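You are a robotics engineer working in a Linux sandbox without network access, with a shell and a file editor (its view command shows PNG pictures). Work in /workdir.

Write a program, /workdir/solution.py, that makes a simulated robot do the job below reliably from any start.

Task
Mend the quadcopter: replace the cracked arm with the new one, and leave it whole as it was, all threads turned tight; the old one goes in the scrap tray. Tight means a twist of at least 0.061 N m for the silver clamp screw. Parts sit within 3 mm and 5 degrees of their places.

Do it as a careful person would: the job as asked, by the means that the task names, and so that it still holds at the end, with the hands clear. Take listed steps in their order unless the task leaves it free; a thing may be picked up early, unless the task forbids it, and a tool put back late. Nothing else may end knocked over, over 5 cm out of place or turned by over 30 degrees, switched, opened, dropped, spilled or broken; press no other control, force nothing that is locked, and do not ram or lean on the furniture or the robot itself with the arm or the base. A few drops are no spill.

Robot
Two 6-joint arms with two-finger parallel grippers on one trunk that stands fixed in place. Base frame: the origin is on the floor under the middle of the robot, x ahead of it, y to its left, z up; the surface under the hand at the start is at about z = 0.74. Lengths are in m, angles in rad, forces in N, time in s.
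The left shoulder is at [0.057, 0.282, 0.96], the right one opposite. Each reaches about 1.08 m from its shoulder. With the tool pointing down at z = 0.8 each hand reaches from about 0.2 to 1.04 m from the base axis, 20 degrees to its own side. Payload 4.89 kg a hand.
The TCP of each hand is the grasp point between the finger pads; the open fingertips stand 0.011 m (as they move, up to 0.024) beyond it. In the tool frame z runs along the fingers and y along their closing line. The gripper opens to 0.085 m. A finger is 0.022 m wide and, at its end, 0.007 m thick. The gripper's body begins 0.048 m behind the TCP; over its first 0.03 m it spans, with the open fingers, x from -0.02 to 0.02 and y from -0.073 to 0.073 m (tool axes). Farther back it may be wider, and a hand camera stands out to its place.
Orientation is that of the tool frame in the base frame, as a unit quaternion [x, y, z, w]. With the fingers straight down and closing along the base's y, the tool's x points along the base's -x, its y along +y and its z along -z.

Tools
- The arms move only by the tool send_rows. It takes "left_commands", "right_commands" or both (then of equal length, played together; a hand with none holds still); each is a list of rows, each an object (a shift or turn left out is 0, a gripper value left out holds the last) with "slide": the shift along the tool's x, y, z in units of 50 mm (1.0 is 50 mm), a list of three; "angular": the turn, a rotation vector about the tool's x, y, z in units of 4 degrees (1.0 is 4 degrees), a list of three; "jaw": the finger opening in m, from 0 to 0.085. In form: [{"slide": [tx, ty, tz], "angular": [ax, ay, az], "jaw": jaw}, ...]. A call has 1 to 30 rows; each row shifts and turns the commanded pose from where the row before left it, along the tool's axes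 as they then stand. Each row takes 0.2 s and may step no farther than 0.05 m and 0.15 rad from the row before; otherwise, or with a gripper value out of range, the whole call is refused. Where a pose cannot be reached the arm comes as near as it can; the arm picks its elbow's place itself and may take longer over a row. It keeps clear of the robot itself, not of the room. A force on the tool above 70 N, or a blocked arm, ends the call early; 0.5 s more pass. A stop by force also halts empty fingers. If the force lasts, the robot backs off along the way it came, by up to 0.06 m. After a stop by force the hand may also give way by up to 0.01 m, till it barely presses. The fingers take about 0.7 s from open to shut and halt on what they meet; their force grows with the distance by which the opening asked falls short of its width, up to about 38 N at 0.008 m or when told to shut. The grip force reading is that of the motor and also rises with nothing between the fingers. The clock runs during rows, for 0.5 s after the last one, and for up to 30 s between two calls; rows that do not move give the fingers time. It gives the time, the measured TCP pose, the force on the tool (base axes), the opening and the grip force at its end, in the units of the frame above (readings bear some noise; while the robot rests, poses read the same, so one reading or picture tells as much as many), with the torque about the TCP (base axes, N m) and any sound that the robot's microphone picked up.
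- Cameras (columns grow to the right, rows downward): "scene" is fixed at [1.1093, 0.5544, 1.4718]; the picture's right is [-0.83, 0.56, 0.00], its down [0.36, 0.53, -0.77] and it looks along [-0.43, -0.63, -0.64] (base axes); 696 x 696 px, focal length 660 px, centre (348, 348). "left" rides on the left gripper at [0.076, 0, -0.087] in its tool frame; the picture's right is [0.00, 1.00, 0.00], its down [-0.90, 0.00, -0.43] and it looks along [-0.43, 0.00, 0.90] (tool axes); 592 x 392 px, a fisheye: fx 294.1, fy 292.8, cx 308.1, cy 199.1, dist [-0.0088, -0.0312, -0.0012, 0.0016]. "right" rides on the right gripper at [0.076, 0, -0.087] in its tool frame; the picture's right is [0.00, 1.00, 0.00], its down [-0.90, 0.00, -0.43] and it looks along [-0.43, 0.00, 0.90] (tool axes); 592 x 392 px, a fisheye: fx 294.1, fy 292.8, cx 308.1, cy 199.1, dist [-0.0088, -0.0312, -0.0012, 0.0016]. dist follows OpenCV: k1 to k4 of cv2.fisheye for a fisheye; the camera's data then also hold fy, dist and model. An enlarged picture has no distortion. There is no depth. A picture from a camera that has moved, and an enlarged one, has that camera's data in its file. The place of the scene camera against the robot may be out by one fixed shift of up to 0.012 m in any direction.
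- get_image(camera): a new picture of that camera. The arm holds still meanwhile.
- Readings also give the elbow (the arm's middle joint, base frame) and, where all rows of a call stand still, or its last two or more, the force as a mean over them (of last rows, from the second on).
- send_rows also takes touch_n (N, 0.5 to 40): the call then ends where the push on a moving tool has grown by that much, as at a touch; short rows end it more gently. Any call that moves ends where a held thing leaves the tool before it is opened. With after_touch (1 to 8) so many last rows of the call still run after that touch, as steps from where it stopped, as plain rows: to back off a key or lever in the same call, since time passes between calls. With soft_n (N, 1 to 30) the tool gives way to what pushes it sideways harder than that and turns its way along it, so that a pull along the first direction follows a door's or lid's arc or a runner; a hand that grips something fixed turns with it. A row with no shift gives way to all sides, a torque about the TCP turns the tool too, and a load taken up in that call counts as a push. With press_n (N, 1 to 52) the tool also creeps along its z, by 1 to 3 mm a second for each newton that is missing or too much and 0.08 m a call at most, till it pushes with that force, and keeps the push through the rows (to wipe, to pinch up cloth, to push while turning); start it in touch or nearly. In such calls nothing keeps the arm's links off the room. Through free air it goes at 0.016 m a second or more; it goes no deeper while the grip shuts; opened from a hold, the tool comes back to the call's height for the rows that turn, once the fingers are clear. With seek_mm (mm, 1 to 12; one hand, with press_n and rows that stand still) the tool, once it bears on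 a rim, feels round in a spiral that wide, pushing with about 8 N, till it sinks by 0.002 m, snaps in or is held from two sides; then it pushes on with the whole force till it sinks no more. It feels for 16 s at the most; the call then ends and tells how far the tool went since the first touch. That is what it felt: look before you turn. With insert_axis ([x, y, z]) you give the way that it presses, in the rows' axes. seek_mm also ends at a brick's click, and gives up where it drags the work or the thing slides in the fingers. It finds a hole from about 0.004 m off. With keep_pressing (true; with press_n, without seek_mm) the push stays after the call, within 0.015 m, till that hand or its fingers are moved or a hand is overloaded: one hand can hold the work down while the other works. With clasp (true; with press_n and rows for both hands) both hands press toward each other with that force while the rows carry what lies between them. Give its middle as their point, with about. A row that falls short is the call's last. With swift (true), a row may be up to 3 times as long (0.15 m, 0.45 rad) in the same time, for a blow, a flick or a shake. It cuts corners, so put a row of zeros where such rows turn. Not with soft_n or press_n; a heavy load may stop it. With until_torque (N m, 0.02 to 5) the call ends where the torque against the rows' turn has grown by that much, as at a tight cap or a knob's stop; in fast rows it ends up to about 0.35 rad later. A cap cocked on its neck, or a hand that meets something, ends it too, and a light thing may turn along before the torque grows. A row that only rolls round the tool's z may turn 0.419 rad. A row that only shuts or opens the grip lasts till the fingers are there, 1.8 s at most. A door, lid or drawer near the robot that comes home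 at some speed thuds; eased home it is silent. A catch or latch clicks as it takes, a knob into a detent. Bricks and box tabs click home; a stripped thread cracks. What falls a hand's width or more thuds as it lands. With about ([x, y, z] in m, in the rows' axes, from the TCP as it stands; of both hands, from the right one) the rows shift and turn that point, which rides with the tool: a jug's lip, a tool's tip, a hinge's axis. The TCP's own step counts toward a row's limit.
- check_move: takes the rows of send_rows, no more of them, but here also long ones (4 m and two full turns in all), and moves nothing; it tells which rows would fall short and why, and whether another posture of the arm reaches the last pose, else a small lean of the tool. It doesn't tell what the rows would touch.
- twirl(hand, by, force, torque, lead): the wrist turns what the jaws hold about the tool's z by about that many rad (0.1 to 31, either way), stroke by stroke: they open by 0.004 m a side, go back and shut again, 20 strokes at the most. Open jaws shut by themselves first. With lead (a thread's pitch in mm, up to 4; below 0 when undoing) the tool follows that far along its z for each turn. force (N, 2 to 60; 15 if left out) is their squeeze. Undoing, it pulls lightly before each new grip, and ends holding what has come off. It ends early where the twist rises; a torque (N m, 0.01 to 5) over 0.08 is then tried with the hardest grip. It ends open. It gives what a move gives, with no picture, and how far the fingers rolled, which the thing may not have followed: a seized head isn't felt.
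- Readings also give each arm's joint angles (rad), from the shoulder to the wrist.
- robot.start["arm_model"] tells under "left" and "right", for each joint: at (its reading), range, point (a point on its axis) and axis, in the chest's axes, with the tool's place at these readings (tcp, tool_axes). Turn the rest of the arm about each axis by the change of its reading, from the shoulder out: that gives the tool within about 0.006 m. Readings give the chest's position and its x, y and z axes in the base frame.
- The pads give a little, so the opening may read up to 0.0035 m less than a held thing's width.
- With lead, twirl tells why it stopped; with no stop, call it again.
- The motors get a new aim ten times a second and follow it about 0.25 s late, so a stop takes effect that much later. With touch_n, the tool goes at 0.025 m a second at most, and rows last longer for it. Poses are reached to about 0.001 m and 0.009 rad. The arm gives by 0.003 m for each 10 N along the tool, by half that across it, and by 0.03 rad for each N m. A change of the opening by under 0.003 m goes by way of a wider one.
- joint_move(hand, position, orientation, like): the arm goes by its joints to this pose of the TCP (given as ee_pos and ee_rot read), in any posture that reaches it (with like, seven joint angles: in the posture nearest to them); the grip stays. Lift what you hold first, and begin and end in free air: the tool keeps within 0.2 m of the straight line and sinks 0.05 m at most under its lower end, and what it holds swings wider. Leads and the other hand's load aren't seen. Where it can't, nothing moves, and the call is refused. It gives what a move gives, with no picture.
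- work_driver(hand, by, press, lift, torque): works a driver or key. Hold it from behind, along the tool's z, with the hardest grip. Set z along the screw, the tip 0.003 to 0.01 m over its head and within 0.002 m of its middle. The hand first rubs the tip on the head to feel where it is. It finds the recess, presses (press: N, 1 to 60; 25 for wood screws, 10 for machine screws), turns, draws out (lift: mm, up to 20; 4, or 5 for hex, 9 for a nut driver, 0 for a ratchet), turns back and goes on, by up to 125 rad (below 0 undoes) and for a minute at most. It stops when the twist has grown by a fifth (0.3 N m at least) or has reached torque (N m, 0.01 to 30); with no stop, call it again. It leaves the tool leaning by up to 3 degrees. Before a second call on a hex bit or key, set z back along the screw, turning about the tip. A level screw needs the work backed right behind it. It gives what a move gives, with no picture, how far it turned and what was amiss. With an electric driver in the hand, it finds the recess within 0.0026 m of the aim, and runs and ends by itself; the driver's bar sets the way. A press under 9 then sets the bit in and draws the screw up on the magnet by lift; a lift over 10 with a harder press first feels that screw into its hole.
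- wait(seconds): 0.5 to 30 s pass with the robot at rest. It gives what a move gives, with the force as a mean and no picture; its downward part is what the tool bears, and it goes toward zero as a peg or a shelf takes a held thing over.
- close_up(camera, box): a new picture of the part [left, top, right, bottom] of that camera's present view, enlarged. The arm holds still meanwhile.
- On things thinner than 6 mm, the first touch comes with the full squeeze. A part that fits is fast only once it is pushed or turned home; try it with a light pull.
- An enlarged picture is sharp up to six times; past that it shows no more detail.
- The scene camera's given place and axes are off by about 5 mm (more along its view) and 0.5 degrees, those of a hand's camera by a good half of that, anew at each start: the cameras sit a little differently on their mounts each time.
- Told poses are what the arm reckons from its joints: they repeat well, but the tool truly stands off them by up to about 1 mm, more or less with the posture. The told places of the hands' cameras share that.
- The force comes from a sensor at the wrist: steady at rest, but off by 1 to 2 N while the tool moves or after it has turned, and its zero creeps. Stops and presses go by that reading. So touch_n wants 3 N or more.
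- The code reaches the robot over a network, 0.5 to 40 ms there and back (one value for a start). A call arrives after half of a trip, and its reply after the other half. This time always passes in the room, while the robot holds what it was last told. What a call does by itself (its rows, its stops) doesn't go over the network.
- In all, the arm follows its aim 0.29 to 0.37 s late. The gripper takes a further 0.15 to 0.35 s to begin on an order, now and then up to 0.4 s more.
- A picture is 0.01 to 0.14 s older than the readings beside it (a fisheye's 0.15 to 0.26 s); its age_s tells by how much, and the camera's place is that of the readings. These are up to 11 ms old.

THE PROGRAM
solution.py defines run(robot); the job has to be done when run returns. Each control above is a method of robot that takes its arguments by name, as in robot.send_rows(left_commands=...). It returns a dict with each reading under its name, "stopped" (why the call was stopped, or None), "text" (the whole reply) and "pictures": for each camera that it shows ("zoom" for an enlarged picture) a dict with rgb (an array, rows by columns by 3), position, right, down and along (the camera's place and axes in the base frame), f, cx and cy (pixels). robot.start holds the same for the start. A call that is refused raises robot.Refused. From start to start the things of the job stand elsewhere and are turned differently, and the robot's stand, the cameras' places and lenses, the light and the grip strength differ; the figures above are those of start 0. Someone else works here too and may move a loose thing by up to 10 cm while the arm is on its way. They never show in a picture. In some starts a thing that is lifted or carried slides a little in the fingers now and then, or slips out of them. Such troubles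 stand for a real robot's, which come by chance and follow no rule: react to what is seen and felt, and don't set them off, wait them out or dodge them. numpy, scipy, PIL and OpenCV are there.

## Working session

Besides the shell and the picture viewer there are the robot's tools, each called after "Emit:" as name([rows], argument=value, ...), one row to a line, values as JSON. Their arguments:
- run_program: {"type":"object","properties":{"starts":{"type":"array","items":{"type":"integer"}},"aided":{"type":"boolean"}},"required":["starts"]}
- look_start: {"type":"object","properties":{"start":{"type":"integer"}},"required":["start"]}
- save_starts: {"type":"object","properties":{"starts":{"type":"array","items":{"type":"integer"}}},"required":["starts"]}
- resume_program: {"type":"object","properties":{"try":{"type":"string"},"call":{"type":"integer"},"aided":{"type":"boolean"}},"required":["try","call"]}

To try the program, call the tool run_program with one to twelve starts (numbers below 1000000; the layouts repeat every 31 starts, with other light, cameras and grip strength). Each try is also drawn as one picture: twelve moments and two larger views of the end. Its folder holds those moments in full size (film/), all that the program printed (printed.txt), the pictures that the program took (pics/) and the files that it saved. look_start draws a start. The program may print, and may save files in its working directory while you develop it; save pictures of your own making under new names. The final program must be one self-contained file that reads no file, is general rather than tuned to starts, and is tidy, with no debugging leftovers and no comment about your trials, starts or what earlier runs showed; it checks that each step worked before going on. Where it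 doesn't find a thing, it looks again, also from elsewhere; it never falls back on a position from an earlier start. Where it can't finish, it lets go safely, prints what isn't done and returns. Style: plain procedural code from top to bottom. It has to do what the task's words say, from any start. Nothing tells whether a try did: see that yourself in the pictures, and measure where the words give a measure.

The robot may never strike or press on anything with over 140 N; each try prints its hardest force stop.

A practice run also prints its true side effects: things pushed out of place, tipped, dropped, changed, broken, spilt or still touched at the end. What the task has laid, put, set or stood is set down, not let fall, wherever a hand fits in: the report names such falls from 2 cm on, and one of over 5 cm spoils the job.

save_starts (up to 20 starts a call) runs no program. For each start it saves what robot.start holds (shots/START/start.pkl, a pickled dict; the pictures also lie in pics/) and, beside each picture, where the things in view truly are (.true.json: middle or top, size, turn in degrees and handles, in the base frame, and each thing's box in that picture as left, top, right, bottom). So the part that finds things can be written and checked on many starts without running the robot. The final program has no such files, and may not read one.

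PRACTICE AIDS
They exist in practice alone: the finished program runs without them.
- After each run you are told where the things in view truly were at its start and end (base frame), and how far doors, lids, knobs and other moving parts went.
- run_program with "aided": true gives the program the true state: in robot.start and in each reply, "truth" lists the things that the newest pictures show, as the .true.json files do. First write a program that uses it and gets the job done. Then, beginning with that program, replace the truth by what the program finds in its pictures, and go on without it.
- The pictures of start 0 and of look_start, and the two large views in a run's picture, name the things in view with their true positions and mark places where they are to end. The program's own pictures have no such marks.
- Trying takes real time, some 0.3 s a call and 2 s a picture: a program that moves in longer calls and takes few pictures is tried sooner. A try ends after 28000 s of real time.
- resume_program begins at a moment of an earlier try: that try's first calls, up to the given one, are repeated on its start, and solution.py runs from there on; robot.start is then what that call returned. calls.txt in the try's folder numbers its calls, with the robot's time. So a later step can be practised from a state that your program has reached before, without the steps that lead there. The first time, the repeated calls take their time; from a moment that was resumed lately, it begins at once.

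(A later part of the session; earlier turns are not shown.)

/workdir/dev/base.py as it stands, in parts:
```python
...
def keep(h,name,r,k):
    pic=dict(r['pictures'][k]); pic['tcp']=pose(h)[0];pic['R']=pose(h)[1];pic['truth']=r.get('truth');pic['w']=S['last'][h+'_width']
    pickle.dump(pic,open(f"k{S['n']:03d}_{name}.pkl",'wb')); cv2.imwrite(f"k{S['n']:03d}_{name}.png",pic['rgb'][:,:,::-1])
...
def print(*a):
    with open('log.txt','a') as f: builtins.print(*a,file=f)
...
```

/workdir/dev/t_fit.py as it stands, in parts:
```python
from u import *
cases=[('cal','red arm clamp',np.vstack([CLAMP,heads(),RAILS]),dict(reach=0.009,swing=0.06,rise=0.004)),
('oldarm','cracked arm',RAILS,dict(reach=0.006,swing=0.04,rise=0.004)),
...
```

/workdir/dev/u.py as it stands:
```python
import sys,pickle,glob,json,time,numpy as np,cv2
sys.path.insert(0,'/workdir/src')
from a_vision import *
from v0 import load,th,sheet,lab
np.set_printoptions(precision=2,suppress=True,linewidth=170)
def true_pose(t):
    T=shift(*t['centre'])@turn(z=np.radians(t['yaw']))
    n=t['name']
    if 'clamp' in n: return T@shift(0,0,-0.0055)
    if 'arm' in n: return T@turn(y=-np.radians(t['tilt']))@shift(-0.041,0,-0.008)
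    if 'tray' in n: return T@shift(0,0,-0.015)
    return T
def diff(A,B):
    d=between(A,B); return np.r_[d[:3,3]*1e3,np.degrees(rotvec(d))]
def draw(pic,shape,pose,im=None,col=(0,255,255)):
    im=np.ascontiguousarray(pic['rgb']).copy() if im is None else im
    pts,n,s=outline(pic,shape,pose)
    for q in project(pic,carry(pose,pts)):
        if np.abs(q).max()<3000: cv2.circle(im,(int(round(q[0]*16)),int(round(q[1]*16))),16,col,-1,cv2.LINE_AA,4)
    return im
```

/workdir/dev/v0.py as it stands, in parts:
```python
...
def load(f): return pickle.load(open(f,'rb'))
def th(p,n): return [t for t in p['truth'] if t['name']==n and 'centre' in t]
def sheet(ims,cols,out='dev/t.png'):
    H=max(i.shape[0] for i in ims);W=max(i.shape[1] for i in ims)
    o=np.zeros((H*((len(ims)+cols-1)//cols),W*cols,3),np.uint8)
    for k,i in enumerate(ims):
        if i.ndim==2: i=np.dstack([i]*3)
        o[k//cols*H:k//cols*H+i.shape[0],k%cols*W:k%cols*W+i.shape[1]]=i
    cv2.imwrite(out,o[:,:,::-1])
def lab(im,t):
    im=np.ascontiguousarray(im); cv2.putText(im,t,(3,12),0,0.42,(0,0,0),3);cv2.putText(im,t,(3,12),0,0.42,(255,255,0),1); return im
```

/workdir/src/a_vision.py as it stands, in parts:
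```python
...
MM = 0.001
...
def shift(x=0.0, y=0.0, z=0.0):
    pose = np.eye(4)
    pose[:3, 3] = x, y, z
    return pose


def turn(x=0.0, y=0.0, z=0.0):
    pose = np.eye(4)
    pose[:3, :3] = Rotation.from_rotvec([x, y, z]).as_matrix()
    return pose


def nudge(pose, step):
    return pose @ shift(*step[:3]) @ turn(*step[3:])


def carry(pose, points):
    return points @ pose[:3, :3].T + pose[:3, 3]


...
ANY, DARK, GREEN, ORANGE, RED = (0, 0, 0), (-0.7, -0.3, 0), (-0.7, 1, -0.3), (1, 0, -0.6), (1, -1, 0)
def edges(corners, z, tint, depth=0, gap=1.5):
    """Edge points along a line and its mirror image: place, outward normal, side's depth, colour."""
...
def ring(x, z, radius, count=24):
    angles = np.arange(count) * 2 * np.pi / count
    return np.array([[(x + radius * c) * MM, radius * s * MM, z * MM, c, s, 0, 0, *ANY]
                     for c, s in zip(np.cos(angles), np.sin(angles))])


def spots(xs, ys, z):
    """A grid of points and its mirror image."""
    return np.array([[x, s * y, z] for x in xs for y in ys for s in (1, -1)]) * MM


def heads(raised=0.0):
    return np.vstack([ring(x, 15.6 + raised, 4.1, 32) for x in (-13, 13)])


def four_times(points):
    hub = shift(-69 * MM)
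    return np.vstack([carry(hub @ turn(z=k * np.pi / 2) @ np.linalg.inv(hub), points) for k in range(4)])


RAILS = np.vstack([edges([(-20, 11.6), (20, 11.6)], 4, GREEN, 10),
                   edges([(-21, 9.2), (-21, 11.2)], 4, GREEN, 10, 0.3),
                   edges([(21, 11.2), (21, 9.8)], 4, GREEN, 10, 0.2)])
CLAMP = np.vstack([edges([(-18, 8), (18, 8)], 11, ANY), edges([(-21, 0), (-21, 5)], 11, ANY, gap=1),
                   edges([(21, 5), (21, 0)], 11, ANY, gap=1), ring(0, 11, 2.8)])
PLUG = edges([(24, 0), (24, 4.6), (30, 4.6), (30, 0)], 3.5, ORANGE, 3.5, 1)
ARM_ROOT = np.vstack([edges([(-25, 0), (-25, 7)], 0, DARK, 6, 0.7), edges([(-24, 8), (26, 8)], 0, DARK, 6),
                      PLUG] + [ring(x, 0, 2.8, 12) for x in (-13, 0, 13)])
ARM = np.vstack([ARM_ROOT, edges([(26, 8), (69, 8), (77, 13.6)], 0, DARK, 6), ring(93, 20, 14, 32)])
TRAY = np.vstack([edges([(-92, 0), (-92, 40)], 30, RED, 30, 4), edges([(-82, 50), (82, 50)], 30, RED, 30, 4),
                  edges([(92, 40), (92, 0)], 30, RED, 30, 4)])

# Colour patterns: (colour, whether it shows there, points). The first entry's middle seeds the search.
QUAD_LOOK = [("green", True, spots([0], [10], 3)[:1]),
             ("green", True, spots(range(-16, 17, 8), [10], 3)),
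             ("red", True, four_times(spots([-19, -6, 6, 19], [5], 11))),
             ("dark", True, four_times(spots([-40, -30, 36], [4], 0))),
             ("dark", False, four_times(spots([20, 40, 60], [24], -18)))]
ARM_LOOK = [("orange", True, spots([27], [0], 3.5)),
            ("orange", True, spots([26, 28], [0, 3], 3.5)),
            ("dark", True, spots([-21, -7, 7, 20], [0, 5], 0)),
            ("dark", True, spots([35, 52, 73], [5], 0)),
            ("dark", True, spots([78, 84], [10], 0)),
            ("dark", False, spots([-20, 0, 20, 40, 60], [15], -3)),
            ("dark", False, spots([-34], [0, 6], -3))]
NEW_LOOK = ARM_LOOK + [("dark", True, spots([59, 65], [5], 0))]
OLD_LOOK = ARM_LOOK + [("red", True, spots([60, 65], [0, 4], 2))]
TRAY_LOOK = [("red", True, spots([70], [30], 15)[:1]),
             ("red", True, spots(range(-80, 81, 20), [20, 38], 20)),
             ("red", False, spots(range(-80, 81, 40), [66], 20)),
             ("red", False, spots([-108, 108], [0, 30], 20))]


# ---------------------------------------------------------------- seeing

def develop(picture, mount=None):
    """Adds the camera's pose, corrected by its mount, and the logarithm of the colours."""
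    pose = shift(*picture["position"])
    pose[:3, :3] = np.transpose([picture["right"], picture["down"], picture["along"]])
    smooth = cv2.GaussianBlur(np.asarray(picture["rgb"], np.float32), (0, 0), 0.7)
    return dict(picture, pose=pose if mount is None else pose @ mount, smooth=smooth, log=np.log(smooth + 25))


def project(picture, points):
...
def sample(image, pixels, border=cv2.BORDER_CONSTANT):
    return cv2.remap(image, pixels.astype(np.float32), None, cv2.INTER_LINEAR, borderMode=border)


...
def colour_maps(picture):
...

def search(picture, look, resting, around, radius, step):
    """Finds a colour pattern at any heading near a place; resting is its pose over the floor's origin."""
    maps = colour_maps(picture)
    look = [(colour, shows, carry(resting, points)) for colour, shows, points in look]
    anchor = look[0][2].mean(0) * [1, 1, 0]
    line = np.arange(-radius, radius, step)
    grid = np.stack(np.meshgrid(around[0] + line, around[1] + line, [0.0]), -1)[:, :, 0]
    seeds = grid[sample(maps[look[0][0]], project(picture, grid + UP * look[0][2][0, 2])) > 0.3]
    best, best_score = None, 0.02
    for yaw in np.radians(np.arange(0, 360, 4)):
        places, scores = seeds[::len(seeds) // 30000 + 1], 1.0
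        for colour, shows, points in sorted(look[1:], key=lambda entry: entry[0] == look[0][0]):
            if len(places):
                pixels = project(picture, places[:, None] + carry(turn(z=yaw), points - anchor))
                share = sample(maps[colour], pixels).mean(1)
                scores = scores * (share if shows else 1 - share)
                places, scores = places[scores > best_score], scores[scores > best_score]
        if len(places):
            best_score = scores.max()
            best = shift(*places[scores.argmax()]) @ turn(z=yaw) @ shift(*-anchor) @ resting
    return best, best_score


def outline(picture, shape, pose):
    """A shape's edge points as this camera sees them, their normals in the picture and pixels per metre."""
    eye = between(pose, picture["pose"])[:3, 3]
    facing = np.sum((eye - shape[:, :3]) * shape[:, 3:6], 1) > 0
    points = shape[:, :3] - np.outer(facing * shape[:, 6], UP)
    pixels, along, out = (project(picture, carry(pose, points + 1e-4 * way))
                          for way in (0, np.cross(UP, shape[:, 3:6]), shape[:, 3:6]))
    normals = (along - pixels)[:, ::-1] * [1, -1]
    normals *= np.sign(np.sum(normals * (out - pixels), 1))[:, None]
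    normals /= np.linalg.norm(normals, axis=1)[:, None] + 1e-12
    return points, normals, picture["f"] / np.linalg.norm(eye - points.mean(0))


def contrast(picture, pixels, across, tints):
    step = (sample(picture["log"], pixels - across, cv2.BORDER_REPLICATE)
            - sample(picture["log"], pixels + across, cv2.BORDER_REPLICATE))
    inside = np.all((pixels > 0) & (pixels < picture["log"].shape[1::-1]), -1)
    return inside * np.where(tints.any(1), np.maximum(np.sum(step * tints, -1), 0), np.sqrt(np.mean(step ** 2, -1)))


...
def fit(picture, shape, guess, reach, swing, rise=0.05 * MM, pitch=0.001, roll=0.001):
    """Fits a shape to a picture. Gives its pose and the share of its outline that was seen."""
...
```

View /workdir/dev/t.png

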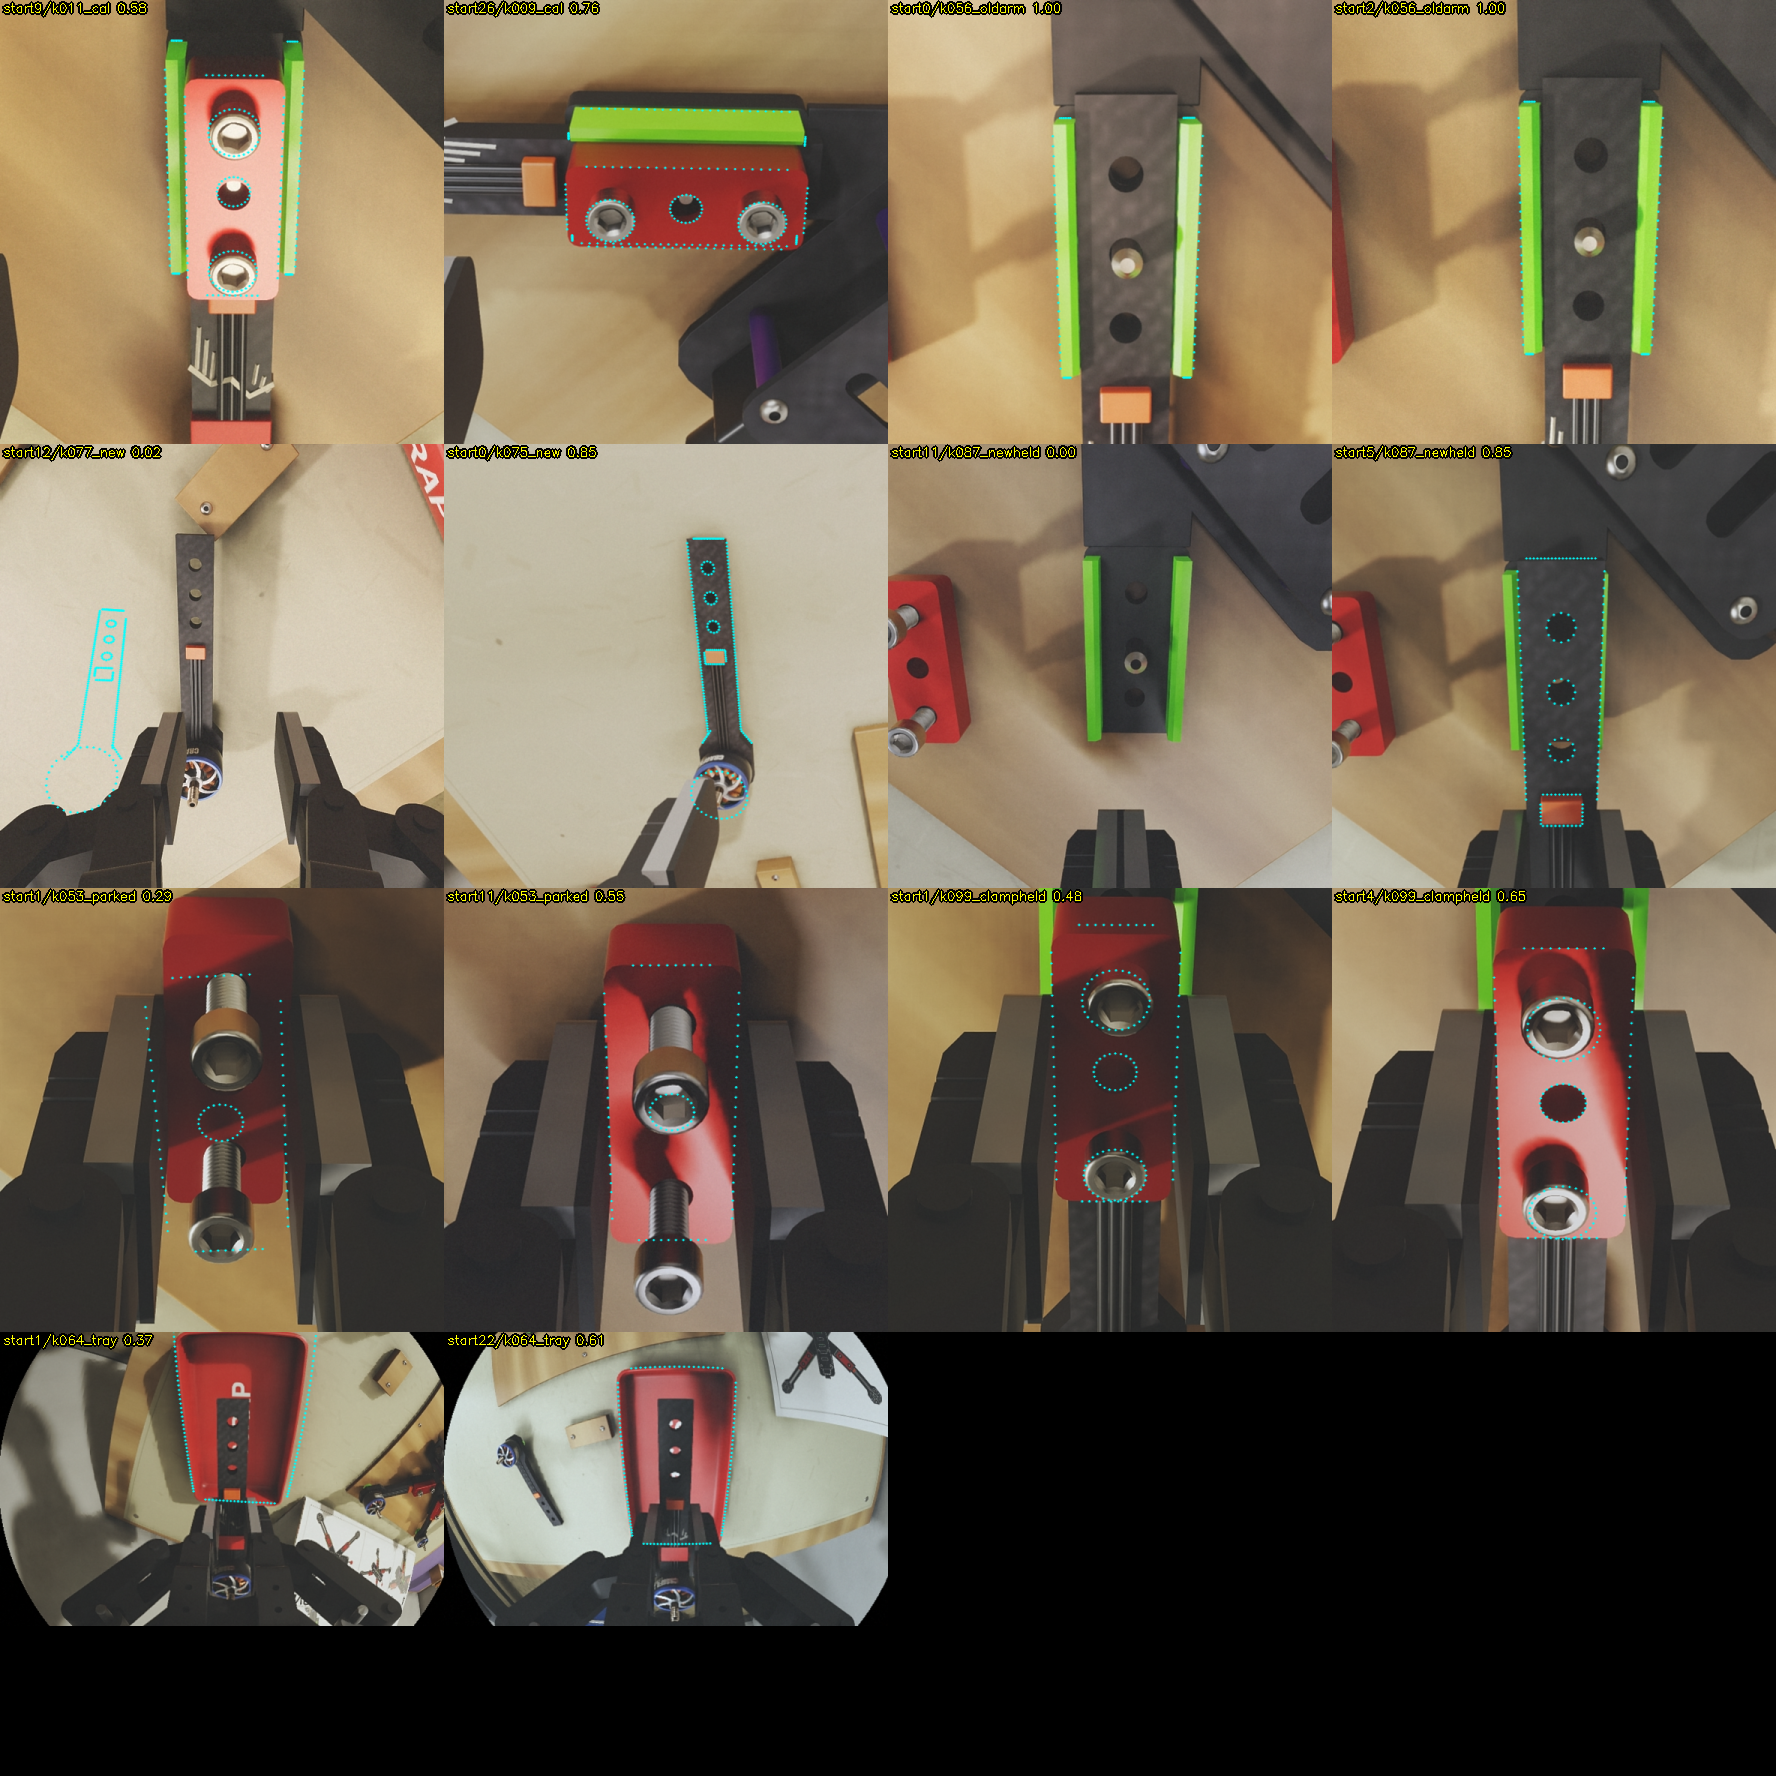

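```bash
cd /workdir; cat > dev/t_dim.py <<'E'
from u import *
def match2(picture, shape, pose, reach):
    points, normals, scale = outline(picture, shape, pose)
    offsets = np.linspace(-1, 1, 61)
    pixels = project(picture, carry(pose, points)) + offsets[:, None, None] * max(reach * scale, 2.5) * normals
    strength = contrast(picture, pixels, 1.2 * normals, shape[:, 7:])
    pick = np.argmax(strength * np.exp(-offsets ** 2)[:, None], 0), np.arange(len(points))
    found = strength[pick] > 0.1
    return found, pixels[pick], normals / max(0.4, 0.08 * MM * scale)
def refine(make,x0,data,free,reaches):
    x=np.array(x0,float); poses=[T for p,T in data]
    for reach in reaches:
        M=[match2(p,make(x),T,reach) for (p,_),T in zip(data,poses)]
        for it in range(6):
            H=np.eye(len(x))*0.3;g=0.3*(x-x0);keep=[]
            S0=make(x); Sx=[make(x+e*0.01) for e in np.eye(len(x))]
            for (p,_),T,(f,px,n) in zip(data,poses,M):
                res=lambda S,T:np.sum((project(p,carry(T,outline(p,S,T)[0]))-px)*n,1)[f]
                r=res(S0,T); w=1/(1+(r/max(1,reach*3000-it*0.5))**2)
                A=np.array([(res(S,T)-r)/0.01 for S in Sx]).T; B=np.array([(res(S0,nudge(T,np.eye(6)[k]*1e-5))-r)/1e-5 for k in free]).T
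                BB=np.linalg.inv(B.T*w@B); AB=A.T*w@B
                H+=A.T*w@A-AB@BB@AB.T; g+=A.T*w@r-AB@BB@(B.T*w@r); keep.append((BB,AB,B.T*w@r))
            dx=-np.linalg.solve(H,g); x+=dx
            for i,(BB,AB,b) in enumerate(keep):
                s=np.zeros(6); s[free]=-BB@(b+AB.T@dx); poses[i]=nudge(poses[i],s)
        print(x)
    return x,poses
def E(c,z,t,d,n): return edges(c,z,t,d,np.linalg.norm(np.subtract(c[0],c[1]))/(n-0.5))
if __name__=='__main__':
    data=[]
    for f in sorted(glob.glob('runs/008*/k*_cal.pkl')):
        p=develop(load(f)); G=true_pose(th(p,'red arm clamp')[0])
        T,q=max((fit(p,np.vstack([CLAMP,heads()]),G@shift(z=z),0.009,0.06,rise=0.01) for z in (-0.004,0,0.004)),key=lambda r:r[1]); data.append((p,T))
    def make(x):
        hz,hr,cw,hole,rw,rz,rb,r0,r1,cl=x
        return np.vstack([ring(-13,hz,hr,32),ring(13,hz,hr,32),E([(-18,cw),(18,cw)],11,RED,0,24),E([(-cl,0),(-cl,5)],11,ANY,0,5),E([(cl,5),(cl,0)],11,ANY,0,5),ring(0,11,hole),
            E([(-20,rw),(20,rw)],rz,GREEN,rz-rb,24),E([(r0,9.8),(r0,11.2)],rz,GREEN,rz-rb,5),E([(r1,11.2),(r1,9.8)],rz,GREEN,rz-rb,5)])
    print('hz,hr,cw,hole,rw,rz,rb,r0,r1,cl'); refine(make,[15.6,4.1,8,2.8,11.6,3,-6,-21,21,21],data,[0,1,2,5],(0.001,0.0006,0.0004,0.0003))
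    data=[]
    for f in sorted(glob.glob('runs/008*/k*_new.pkl')+glob.glob('runs/008*/k083_newheld.pkl')):
        p=develop(load(f)); G=true_pose(th(p,'new arm')[0])
        T,q=fit(p,ARM,G,0.008,0.1,0.006,0.08,0.01)
        if q>0.5: data.append((p,T))
    def make(x):
        root,w,p0,p1,pw,pz,mx,mz,mr,f0,f1=x
        return np.vstack([E([(root,0),(root,7)],0,DARK,6,10),E([(-24,w),(68,w)],0,DARK,6,60),E([(p0,0),(p0,4)],pz,ORANGE,pz,5),E([(p0+.5,pw),(p1-.5,pw)],pz,ORANGE,pz,5),E([(p1,4),(p1,0)],pz,ORANGE,pz,5),
            ring(mx,mz,mr,32),E([(f0,8),(f1,13.6)],0,DARK,6,7)]+[ring(x,0,2.8,16) for x in (-13,0,13)])
    print('root,w,p0,p1,pw,pz,mx,mz,mr,f0,f1'); x,poses=refine(make,[-25,8,24,30,4.6,3.5,91,18,14,69,77],data,[0,1,2,4,5],(0.002,0.001,0.0006,0.0004))
    sheet([draw(data[i][0],make(x),poses[i]) for i in (0,1,2,9,10,11)],3)
E
python dev/t_dim.py
```

```text
hz,hr,cw,hole,rw,rz,rb,r0,r1,cl
[ 15.44   4.02   8.09   2.75  11.6    2.82  -7.24 -21.06  21.05  21.04]
[ 15.44   4.02   8.09   2.75  11.6    2.81  -7.32 -21.07  21.05  21.05]
[ 15.44   4.02   8.1    2.75  11.6    2.81  -7.33 -21.07  21.05  21.05]
[ 15.44   4.02   8.1    2.75  11.6    2.81  -7.33 -21.07  21.05  21.05]
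root,w,p0,p1,pw,pz,mx,mz,mr,f0,f1
[-25.11   8.01  23.98  30.38   4.73   2.49  91.41  17.22  13.18  69.65  77.92]
[-25.1    8.    23.99  30.35   4.73   2.57  91.61  16.69  12.9   69.79  77.78]
[-25.11   8.    24.    30.34   4.73   2.6   91.04  17.38  12.58  69.85  77.68]
[-25.1    7.99  24.    30.33   4.73   2.63  90.55  18.12  12.38  69.97  77.75]
```

View /workdir/dev/t.png

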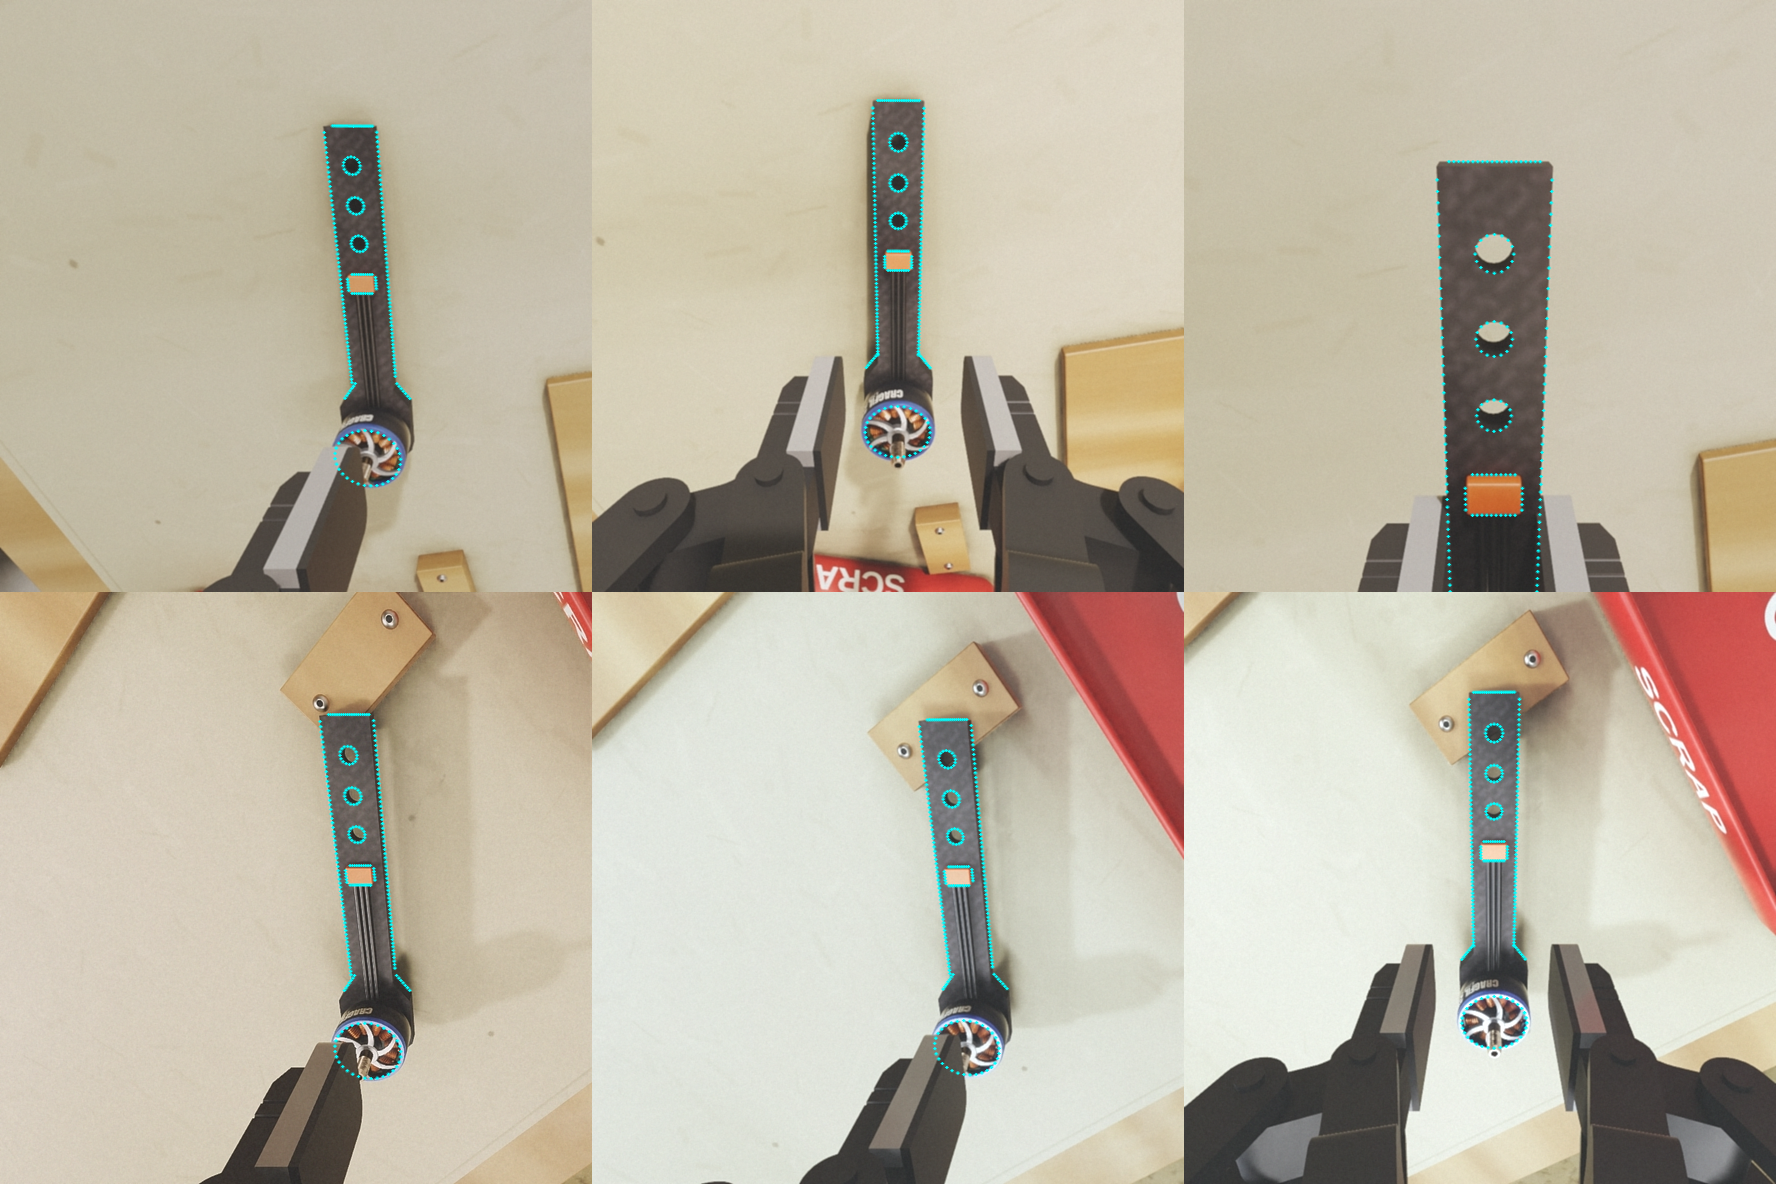

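```bash
cd /workdir; grep -h -o "\['.*" runs/00*/log.txt | sed -E 's/[0-9]+/N/g' | sort | uniq -c | sort -rn | head; python - <<'E'
import pickle
D=pickle.load(open('runs/009_start1/D.pkl','rb')); print({d['stop'] for d in D}.__repr__()[:600])
s=pickle.load(open('shots/0/start.pkl','rb')); print(s['text'][-300:])
E
head -5 runs/008_start11/calls.txt; grep -i -n "left the" runs/008_start11/calls.txt | cut -c1-400; grep -h -A3 "^5[0-3] \|^8[89] \|^100 " runs/008_start{0,5}/log.txt | cut -c1-200| grep -v TRUTH | sed 's/  */ /g'
```

```text
     24 ['stopped in row N (left hand): the force on the tool changed by as much as was asked; the ']
     17 ['stopped in row N (left hand): the torque grew by the amount asked; the commanded pose is n']
     17 ['stopped in row N (left hand): the force on the tool changed by as much as was asked; the c']
     12 ['stopped in row N (left hand): the torque grew by the amount asked; the commanded pose is ']
      4 ['stopped in row N (left hand): the held thing left the tool; the commanded pose is now the ']
      3 ['fingers rolled: N.N', 'strokes: N', 'stopped: the twist at the wrist rose to the torque asked for']
      1 ['stopped in row N (left hand): the held thing left the tool; the commanded pose is now the']
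      1 ['fingers rolled: N.N', 'strokes: N']
{None, 'stopped in row 2 (left hand): the torque grew by the amount asked; the commanded pose is now the measured one', 'stopped in row 13 (left hand): the torque grew by the amount asked; the commanded pose is now the measured one', 'stopped in row 12 (left hand): the torque grew by the amount asked; the commanded pose is now the measured one', 'the twist at the wrist rose to the torque asked for'}
, 0.0]
right_ft_torque: [0.0, 0.0, 0.0]
right_width: 0.0852
right_finger_force: 0.0
right_joint angles: [0.178, 0.017, 0.0, 1.71, 1.73, 1.571, 0.178]
right_elbow: [0.0659, -0.412, 1.385]
chest position: [-0.0001, -0.0001, 0.9602]
chest axes: [[1.0, -0.0002, 0.0], [0.0002, 1.0, 0.0], [0.0, 0.0, 1.0]]
1 2.4 s send_rows
2 4.5 s send_rows
3 4.5 s get_image
4 5.4 s send_rows
5 5.4 s close_up
51 rows err [ 0.6 0.5 -0.1] deg [-0.2 0.1 -0. ] t 113.9 p [0.8186, 0.1095, 0.7879] F [0.7, -0.8, -2.4] Tz 0.03 w 0.016 g 37.5 j6 -2.918 
52 move err [0.4 0.2 4.2] deg [-0.2 0.1 -0. ] t 116.6 p [0.8184, 0.1092, 0.7742] F [-0.4, -0.6, 1.1] Tz 0.01 w 0.016 g 37.5 j6 -2.918 ['stopped in row 10 (left hand): the force on the tool changed by
54 jaw err [0.4 0.2 0. ] deg [-0.2 0.1 -0. ] t 117.9 p [0.8184, 0.1092, 0.7742] F [0.0, -0.8, 0.3] Tz 0.0 w 0.0264 g 0.0 j6 -2.918 
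55 rows err [ 0.6 0.8 -0.2] deg [-0.1 -0. -0. ] t 119.8 p [0.7816, 0.0548, 0.8198] F [0.5, -0.5, 0.1] Tz -0.01 w 0.0264 g 0.0 j6 -2.84 
--
88 move err [ 0.8 1.1 -0.4] deg [-0.1 -0. 0.1] t 154.7 p [0.7818, 0.0551, 0.7956] F [-0.1, 0.2, -1.7] Tz 0.01 w 0.016 g 37.8 j6 -2.838 
89 move err [1.2 1.1 5.6] deg [-0.1 0.3 0.1] t 157.7 p [0.7822, 0.0551, 0.7796] F [-0.1, -0.6, 0.3] Tz -0.01 w 0.016 g 37.3 j6 -2.84 ['stopped in row 12 (left hand): the force on the tool changed by
91 jaw err [0. 0.1 0. ] deg [-0.1 0.3 0.1] t 158.9 p [0.7822, 0.0552, 0.7796] F [-0.1, -0.5, 0.1] Tz -0.01 w 0.026 g 0.0 j6 -2.84 
92 move err [-0.9 -0.5 -0.1] deg [-0.1 0.3 0.1] t 160.2 p [0.7801, 0.0535, 0.8199] F [-0.3, -0.6, -0.5] Tz -0.03 w 0.026 g 0.1 j6 -2.836 
--
100 move err [-0.6 -0.1 6.2] deg [-0.3 -0. 0.1] t 170.6 p [0.8234, 0.0539, 0.7922] F [0.4, -0.3, -0.2] Tz 0.01 w 0.016 g 37.8 j6 -2.854 ['stopped in row 11 (left hand): the force on the tool change
102 jaw err [-0.7 -0.1 0. ] deg [-0.3 -0. 0.1] t 171.9 p [0.8233, 0.0539, 0.7922] F [0.3, -0.5, -0.7] Tz 0.01 w 0.0264 g 0.0 j6 -2.854 
103 move err [-1.1 -0.1 -0. ] deg [-0.3 -0. 0.1] t 173.4 p [0.8229, 0.0539, 0.825] F [0.2, 0.5, -1.1] Tz -0.01 w 0.0264 g 0.2 j6 -2.854 
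--
51 rows err [-0.3 0. 0.1] deg [ 0.1 0.1 -0. ] t 113.2 p [0.8527, 0.074, 0.7881] F [1.1, 2.2, -1.0] Tz 0.06 w 0.016 g 37.3 j6 -2.885 
52 move err [-0.3 0.3 3.5] deg [ 0.1 0.1 -0. ] t 115.8 p [0.8527, 0.0743, 0.7735] F [0.0, -0.4, 0.3] Tz 0.01 w 0.016 g 37.1 j6 -2.885 ['stopped in row 10 (left hand): the force on the tool changed 
54 jaw err [-0.3 0.3 0. ] deg [ 0.1 0.1 -0. ] t 117.4 p [0.8527, 0.0743, 0.7735] F [-0.1, -0.1, -0.1] Tz 0.01 w 0.0265 g 0.0 j6 -2.885 
55 rows err [-0.4 0.1 -0.4] deg [ 0.2 0. -0. ] t 119.3 p [0.8156, 0.0191, 0.8196] F [0.2, 0.0, -0.8] Tz -0.01 w 0.0265 g 0.2 j6 -2.81 
--
88 move err [ 1.2 -0.3 0. ] deg [-0.2 -0.1 -0.1] t 151.4 p [0.8172, 0.0187, 0.796] F [0.0, -0.3, -0.4] Tz -0.02 w 0.016 g 37.2 j6 -2.813 
89 move err [ 1.2 -0.4 16.6] deg [-0.2 -0.1 -0.1] t 153.1 p [0.8172, 0.0186, 0.7906] F [-0.3, 0.1, -1.6] Tz -0.01 w 0.016 g 36.2 j6 -2.813 ['stopped in row 6 (left hand): the force on the tool changed
91 jaw err [ 0. -0.1 0.2] deg [-0.2 -0.1 -0.1] t 154.4 p [0.8172, 0.0185, 0.7908] F [-0.3, 0.0, -0.8] Tz -0.01 w 0.0258 g 0.1 j6 -2.813 
92 move err [ 0.1 -0.2 0.5] deg [-0.2 -0.1 -0.1] t 155.5 p [0.8161, 0.0188, 0.8205] F [-0.1, -0.1, -0.8] Tz -0.03 w 0.0258 g 0.0 j6 -2.813 
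--
100 move err [ 0.1 -0.2 5.7] deg [-0.2 -0.1 -0.1] t 165.9 p [0.8591, 0.0188, 0.7917] F [0.4, 0.6, 0.7] Tz -0.01 w 0.016 g 36.8 j6 -2.829 ['stopped in row 11 (left hand): the force on the tool changed
102 jaw err [ 0.1 -0.2 0.1] deg [-0.2 -0.1 -0.1] t 167.2 p [0.8591, 0.0188, 0.7918] F [0.0, 0.2, 0.1] Tz 0.0 w 0.0265 g 0.0 j6 -2.829 
103 move err [-0.1 -0.2 0.3] deg [-0.2 -0.1 -0.1] t 168.7 p [0.8589, 0.0188, 0.8253] F [0.3, 0.6, -0.5] Tz -0.03 w 0.0265 g 0.2 j6 -2.829 
```

```bash
cd /workdir; python - <<'E'
import re
s=open('src/a_vision.py').read()
a=s.index('def heads('); b=s.index('# ---------------------------------------------------------------- seeing')
s=s[:a]+'''def four_times(points):
    hub = shift(-69 * MM)
    return np.vstack([carry(hub @ turn(z=k * np.pi / 2) @ np.linalg.inv(hub), points) for k in range(4)])


SCREWS = (13, -13)
HEADS = {x: ring(x, 15.45, 4, 32) for x in SCREWS}
RAILS = np.vstack([edges([(-20, 11.6), (20, 11.6)], 2.8, GREEN, 10),
                   edges([(-21.05, 9.4), (-21.05, 11.2)], 2.8, GREEN, 8.8, 0.25),
                   edges([(21.05, 11.2), (21.05, 9.8)], 2.8, GREEN, 10, 0.2)])
CLAMP = np.vstack([edges([(-18, 8.1), (18, 8.1)], 11, RED), ring(0, 11, 2.75)]
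                  + [edges(end, 11, tint, depth, 1) for end in ([(-21, 0), (-21, 5)], [(21, 5), (21, 0)])
                     for tint, depth in ((ANY, 0), (RED, 11))])
SCREWED_CLAMP = np.vstack([CLAMP, RAILS, *HEADS.values()])
ARM_ROOT = np.vstack([edges([(-25.1, 0), (-25.1, 7)], 0, DARK, 6, 0.7), edges([(-24, 8), (26, 8)], 0, DARK, 6),
                      edges([(24, 0), (24, 4.7), (30.3, 4.7), (30.3, 0)], 2.7, ORANGE, 2.7, 0.8)]
                     + [ring(x, 0, 2.8, 12) for x in (-13, 0, 13)])
ARM = np.vstack([ARM_ROOT, edges([(26, 8), (70, 8), (77.7, 13.6)], 0, DARK, 6), ring(90, 18.7, 12.3, 32)])
TRAY = np.vstack([edges(side, 30, RED, 30, 4)
                  for side in ([(-92, 0), (-92, 40)], [(-82, 50), (82, 50)], [(92, 40), (92, 0)])])

# Colour patterns: (colour, whether it shows there, points). The first entry seeds the search.
QUAD_LOOK = [("green", True, spots(range(-16, 17, 8), [10], 2)),
             ("red", True, four_times(spots([-19, -6, 6, 19], [5], 11))),
             ("red", True, spots([60, 65], [0, 4], 2)),
             ("dark", True, four_times(spots([-40, -30, 36], [4], 0))),
             ("dark", False, four_times(spots([20, 40, 60], [24], -18)))]
ARM_LOOK = [("orange", True, spots([26, 28], [0, 3], 2.7)),
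            ("dark", True, spots([-21, -7, 7, 20], [0, 5], 0)),
            ("dark", True, np.vstack([spots([35, 52, 73], [5], 0), spots([77, 80], [11], 0)])),
            ("dark", False, np.vstack([spots([-20, -10, 0, 20, 40, 60], [14], -3), spots([-34, -44], [0, 6], -3)]))]
NEW_LOOK = ARM_LOOK + [("dark", True, spots([59, 65], [5], 0))]
OLD_LOOK = ARM_LOOK + [("red", True, spots([60, 65], [0, 4], 2))]
CLAMP_LOOK = [("red", True, spots([-6, 6], [0, 5], 11)),
              ("red", True, spots([-19, 19], [0, 5], 11)),
              ("red", False, np.vstack([spots([-15, 0, 15], [14], 8), spots([-28, 28], [0, 5], 8)])),
              ("dark", False, spots([-32, 36], [0, 5], 0))]
TRAY_LOOK = [("red", True, spots(range(-84, 85, 21), [20, 32, 44], 25)),
             ("red", False, np.vstack([spots(range(-80, 81, 40), [58, 70], 25),
                                       spots([-116, -102, 102, 116], [10, 35], 25)]))]


'''+s[b:]
a=s.index('def search('); b=s.index('def outline(')
s=s[:a]+'''def coverage(picture, colour, points):
    """The share of the points that show a colour; there may be many sets of them."""
    if "maps" not in picture:
        picture["maps"] = colour_maps(picture)
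    pixels = project(picture, points)
    return sample(picture["maps"][colour], pixels.reshape(-1, *pixels.shape[-2:])).mean(1).reshape(points.shape[:-2])


def likeness(picture, look, pose):
    shares = [(coverage(picture, colour, carry(pose, points)), shows) for colour, shows, points in look]
    return np.prod([share if shows else 1 - share for share, shows in shares])


def search(picture, look, resting, around, radius):
    """Finds a colour pattern at any heading near a place. Resting gives its height and its slant."""
    look = [(colour, shows, carry(resting, points)) for colour, shows, points in look]
    key_colour, _, key_points = look[0]
    middle = key_points.mean(0)
    step = np.clip(np.ptp(key_points[:, 0]) / 30, 2 * MM, 5 * MM)
    line = np.arange(-radius, radius, step)
    grid = np.stack(np.meshgrid(around[0] + line, around[1] + line, [middle[2]]), -1)
    seeds = np.array([coverage(picture, key_colour, row) for row in grid]) > 0.35
    width = 2 * int(np.linalg.norm(key_points - middle, axis=1).min() / step) + 1
    seeds = grid[cv2.dilate(seeds.astype(np.uint8), np.ones((width, width), np.uint8)) > 0]
    best, best_score = None, 0.05
    for yaw in np.radians(np.arange(0, 360, 4)):
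        places, scores = seeds[::len(seeds) // 30000 + 1], 1.0
        for colour, shows, points in look[1:] + look[:1]:
            if len(places):
                share = coverage(picture, colour, places + carry(turn(z=yaw), points - middle))
                scores = scores * (share if shows else 1 - share)
                places, scores = places[scores > best_score], scores[scores > best_score]
        if len(places):
            best_score = scores.max()
            best = shift(*places[scores.argmax(), 0]) @ turn(z=yaw) @ shift(*-middle) @ resting
    return best


'''+s[b:]
open('src/a_vision.py','w').write(s)
E
cat > dev/t_scene.py <<'E'
from u import *
for cam in ('scene','left'):
  R={}
  for s in range(31):
    st=load(f'shots/{s}/start.pkl'); tr=json.load(open(f'shots/{s}/pics/000_{cam}.true.json'))
    p=develop(st['pictures'][cam]); p['truth']=tr['things']
    for n,look,rest in (('red arm clamp',QUAD_LOOK,shift(z=0.764)),('new arm',NEW_LOOK,shift(z=0.753)@turn(y=-0.05)),('scrap tray',TRAY_LOOK,shift(z=0.74))):
        t0=time.time(); T=search(p,look,rest,(0.65,0),0.6)
        t=th(p,n)
        if T is None or not t: print(cam,s,n,'none',bool(t)); continue
        d=diff(true_pose(t[0]),T)
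        if 'tray' in n: d[5]=(d[5]+90)%180-90
        r=(likeness(p,look,T),np.hypot(*d[:2]),abs(d[5]),time.time()-t0); R.setdefault(n,[]).append(r)
        if r[1]>25 or r[2]>10: print(cam,s,n,np.array(r))
  for n,v in R.items(): print(cam,n,np.percentile(v,[0,50,100],axis=0).T.ravel())
E
python dev/t_scene.py
```

```text
scene 4 scrap tray [ 0.69 25.02  1.    1.44]
scene 19 new arm [  0.41  56.37 163.51   1.46]
scene red arm clamp [ 0.09  0.44  0.84  1.    9.   17.03  0.    0.    3.    0.1   0.15  0.26]
scene new arm [  0.35   0.75   1.     2.31   9.67  56.37   0.     1.99 163.51   0.09   0.6    1.46]
scene scrap tray [ 0.62  0.82  1.    1.41 10.82 25.02  0.    1.   10.    0.68  1.04  1.56]
left 0 red arm clamp none True
left 1 red arm clamp none True
left 2 red arm clamp none True
left 3 red arm clamp none True
left 4 red arm clamp none True
left 5 red arm clamp none True
left 6 red arm clamp none True
left 8 red arm clamp none True
left 11 new arm [  0.37 456.63  22.93   0.35]
left 13 scrap tray [ 0.74  3.16 11.    0.75]
left 14 scrap tray [ 0.68 43.05 89.    0.95]
left 17 scrap tray [ 0.62 29.07 71.    0.92]
left 22 new arm [  0.39 412.44 112.67   0.16]
left 24 scrap tray [ 0.76 18.03 10.    0.75]
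left 26 scrap tray [ 0.79  8.94 11.    0.69]
left 30 scrap tray [ 0.68 26.25  0.    1.12]
left new arm [  0.36   0.71   0.98   0.96   4.84 456.63   0.     1.99 112.67   0.16   0.51   1.27]
left scrap tray [ 0.62  0.76  0.89  1.41  8.49 43.05  0.    2.   89.    0.62  0.91  2.45]
left red arm clamp [ 0.09  0.15  0.47  1.    3.16 10.63  0.    0.    4.    0.12  0.14  0.18]
```

```bash
cd /workdir; cat > dev/t_map.py <<'E'
from u import *
ims=[]
for s in (11,22,14):
    st=load(f'shots/{s}/start.pkl'); p=develop(st['pictures']['left']); m=colour_maps(p)
    T=search(p,NEW_LOOK,shift(z=0.753)@turn(y=-0.05),(0.65,0),0.6); im=draw(p,ARM[::3],T)
    T=search(p,TRAY_LOOK,shift(z=0.74),(0.65,0),0.6); im=draw(p,TRAY[::3],T,im)
    ims+=[lab(im,str(s)),(np.dstack([m['red'],m['green'],m['dark']])*255).astype(np.uint8),(np.dstack([m['orange'],m['orange'],m['wood']])*255).astype(np.uint8)]
sheet(ims,3)
E
python dev/t_map.py
```

```text
(no output)
```

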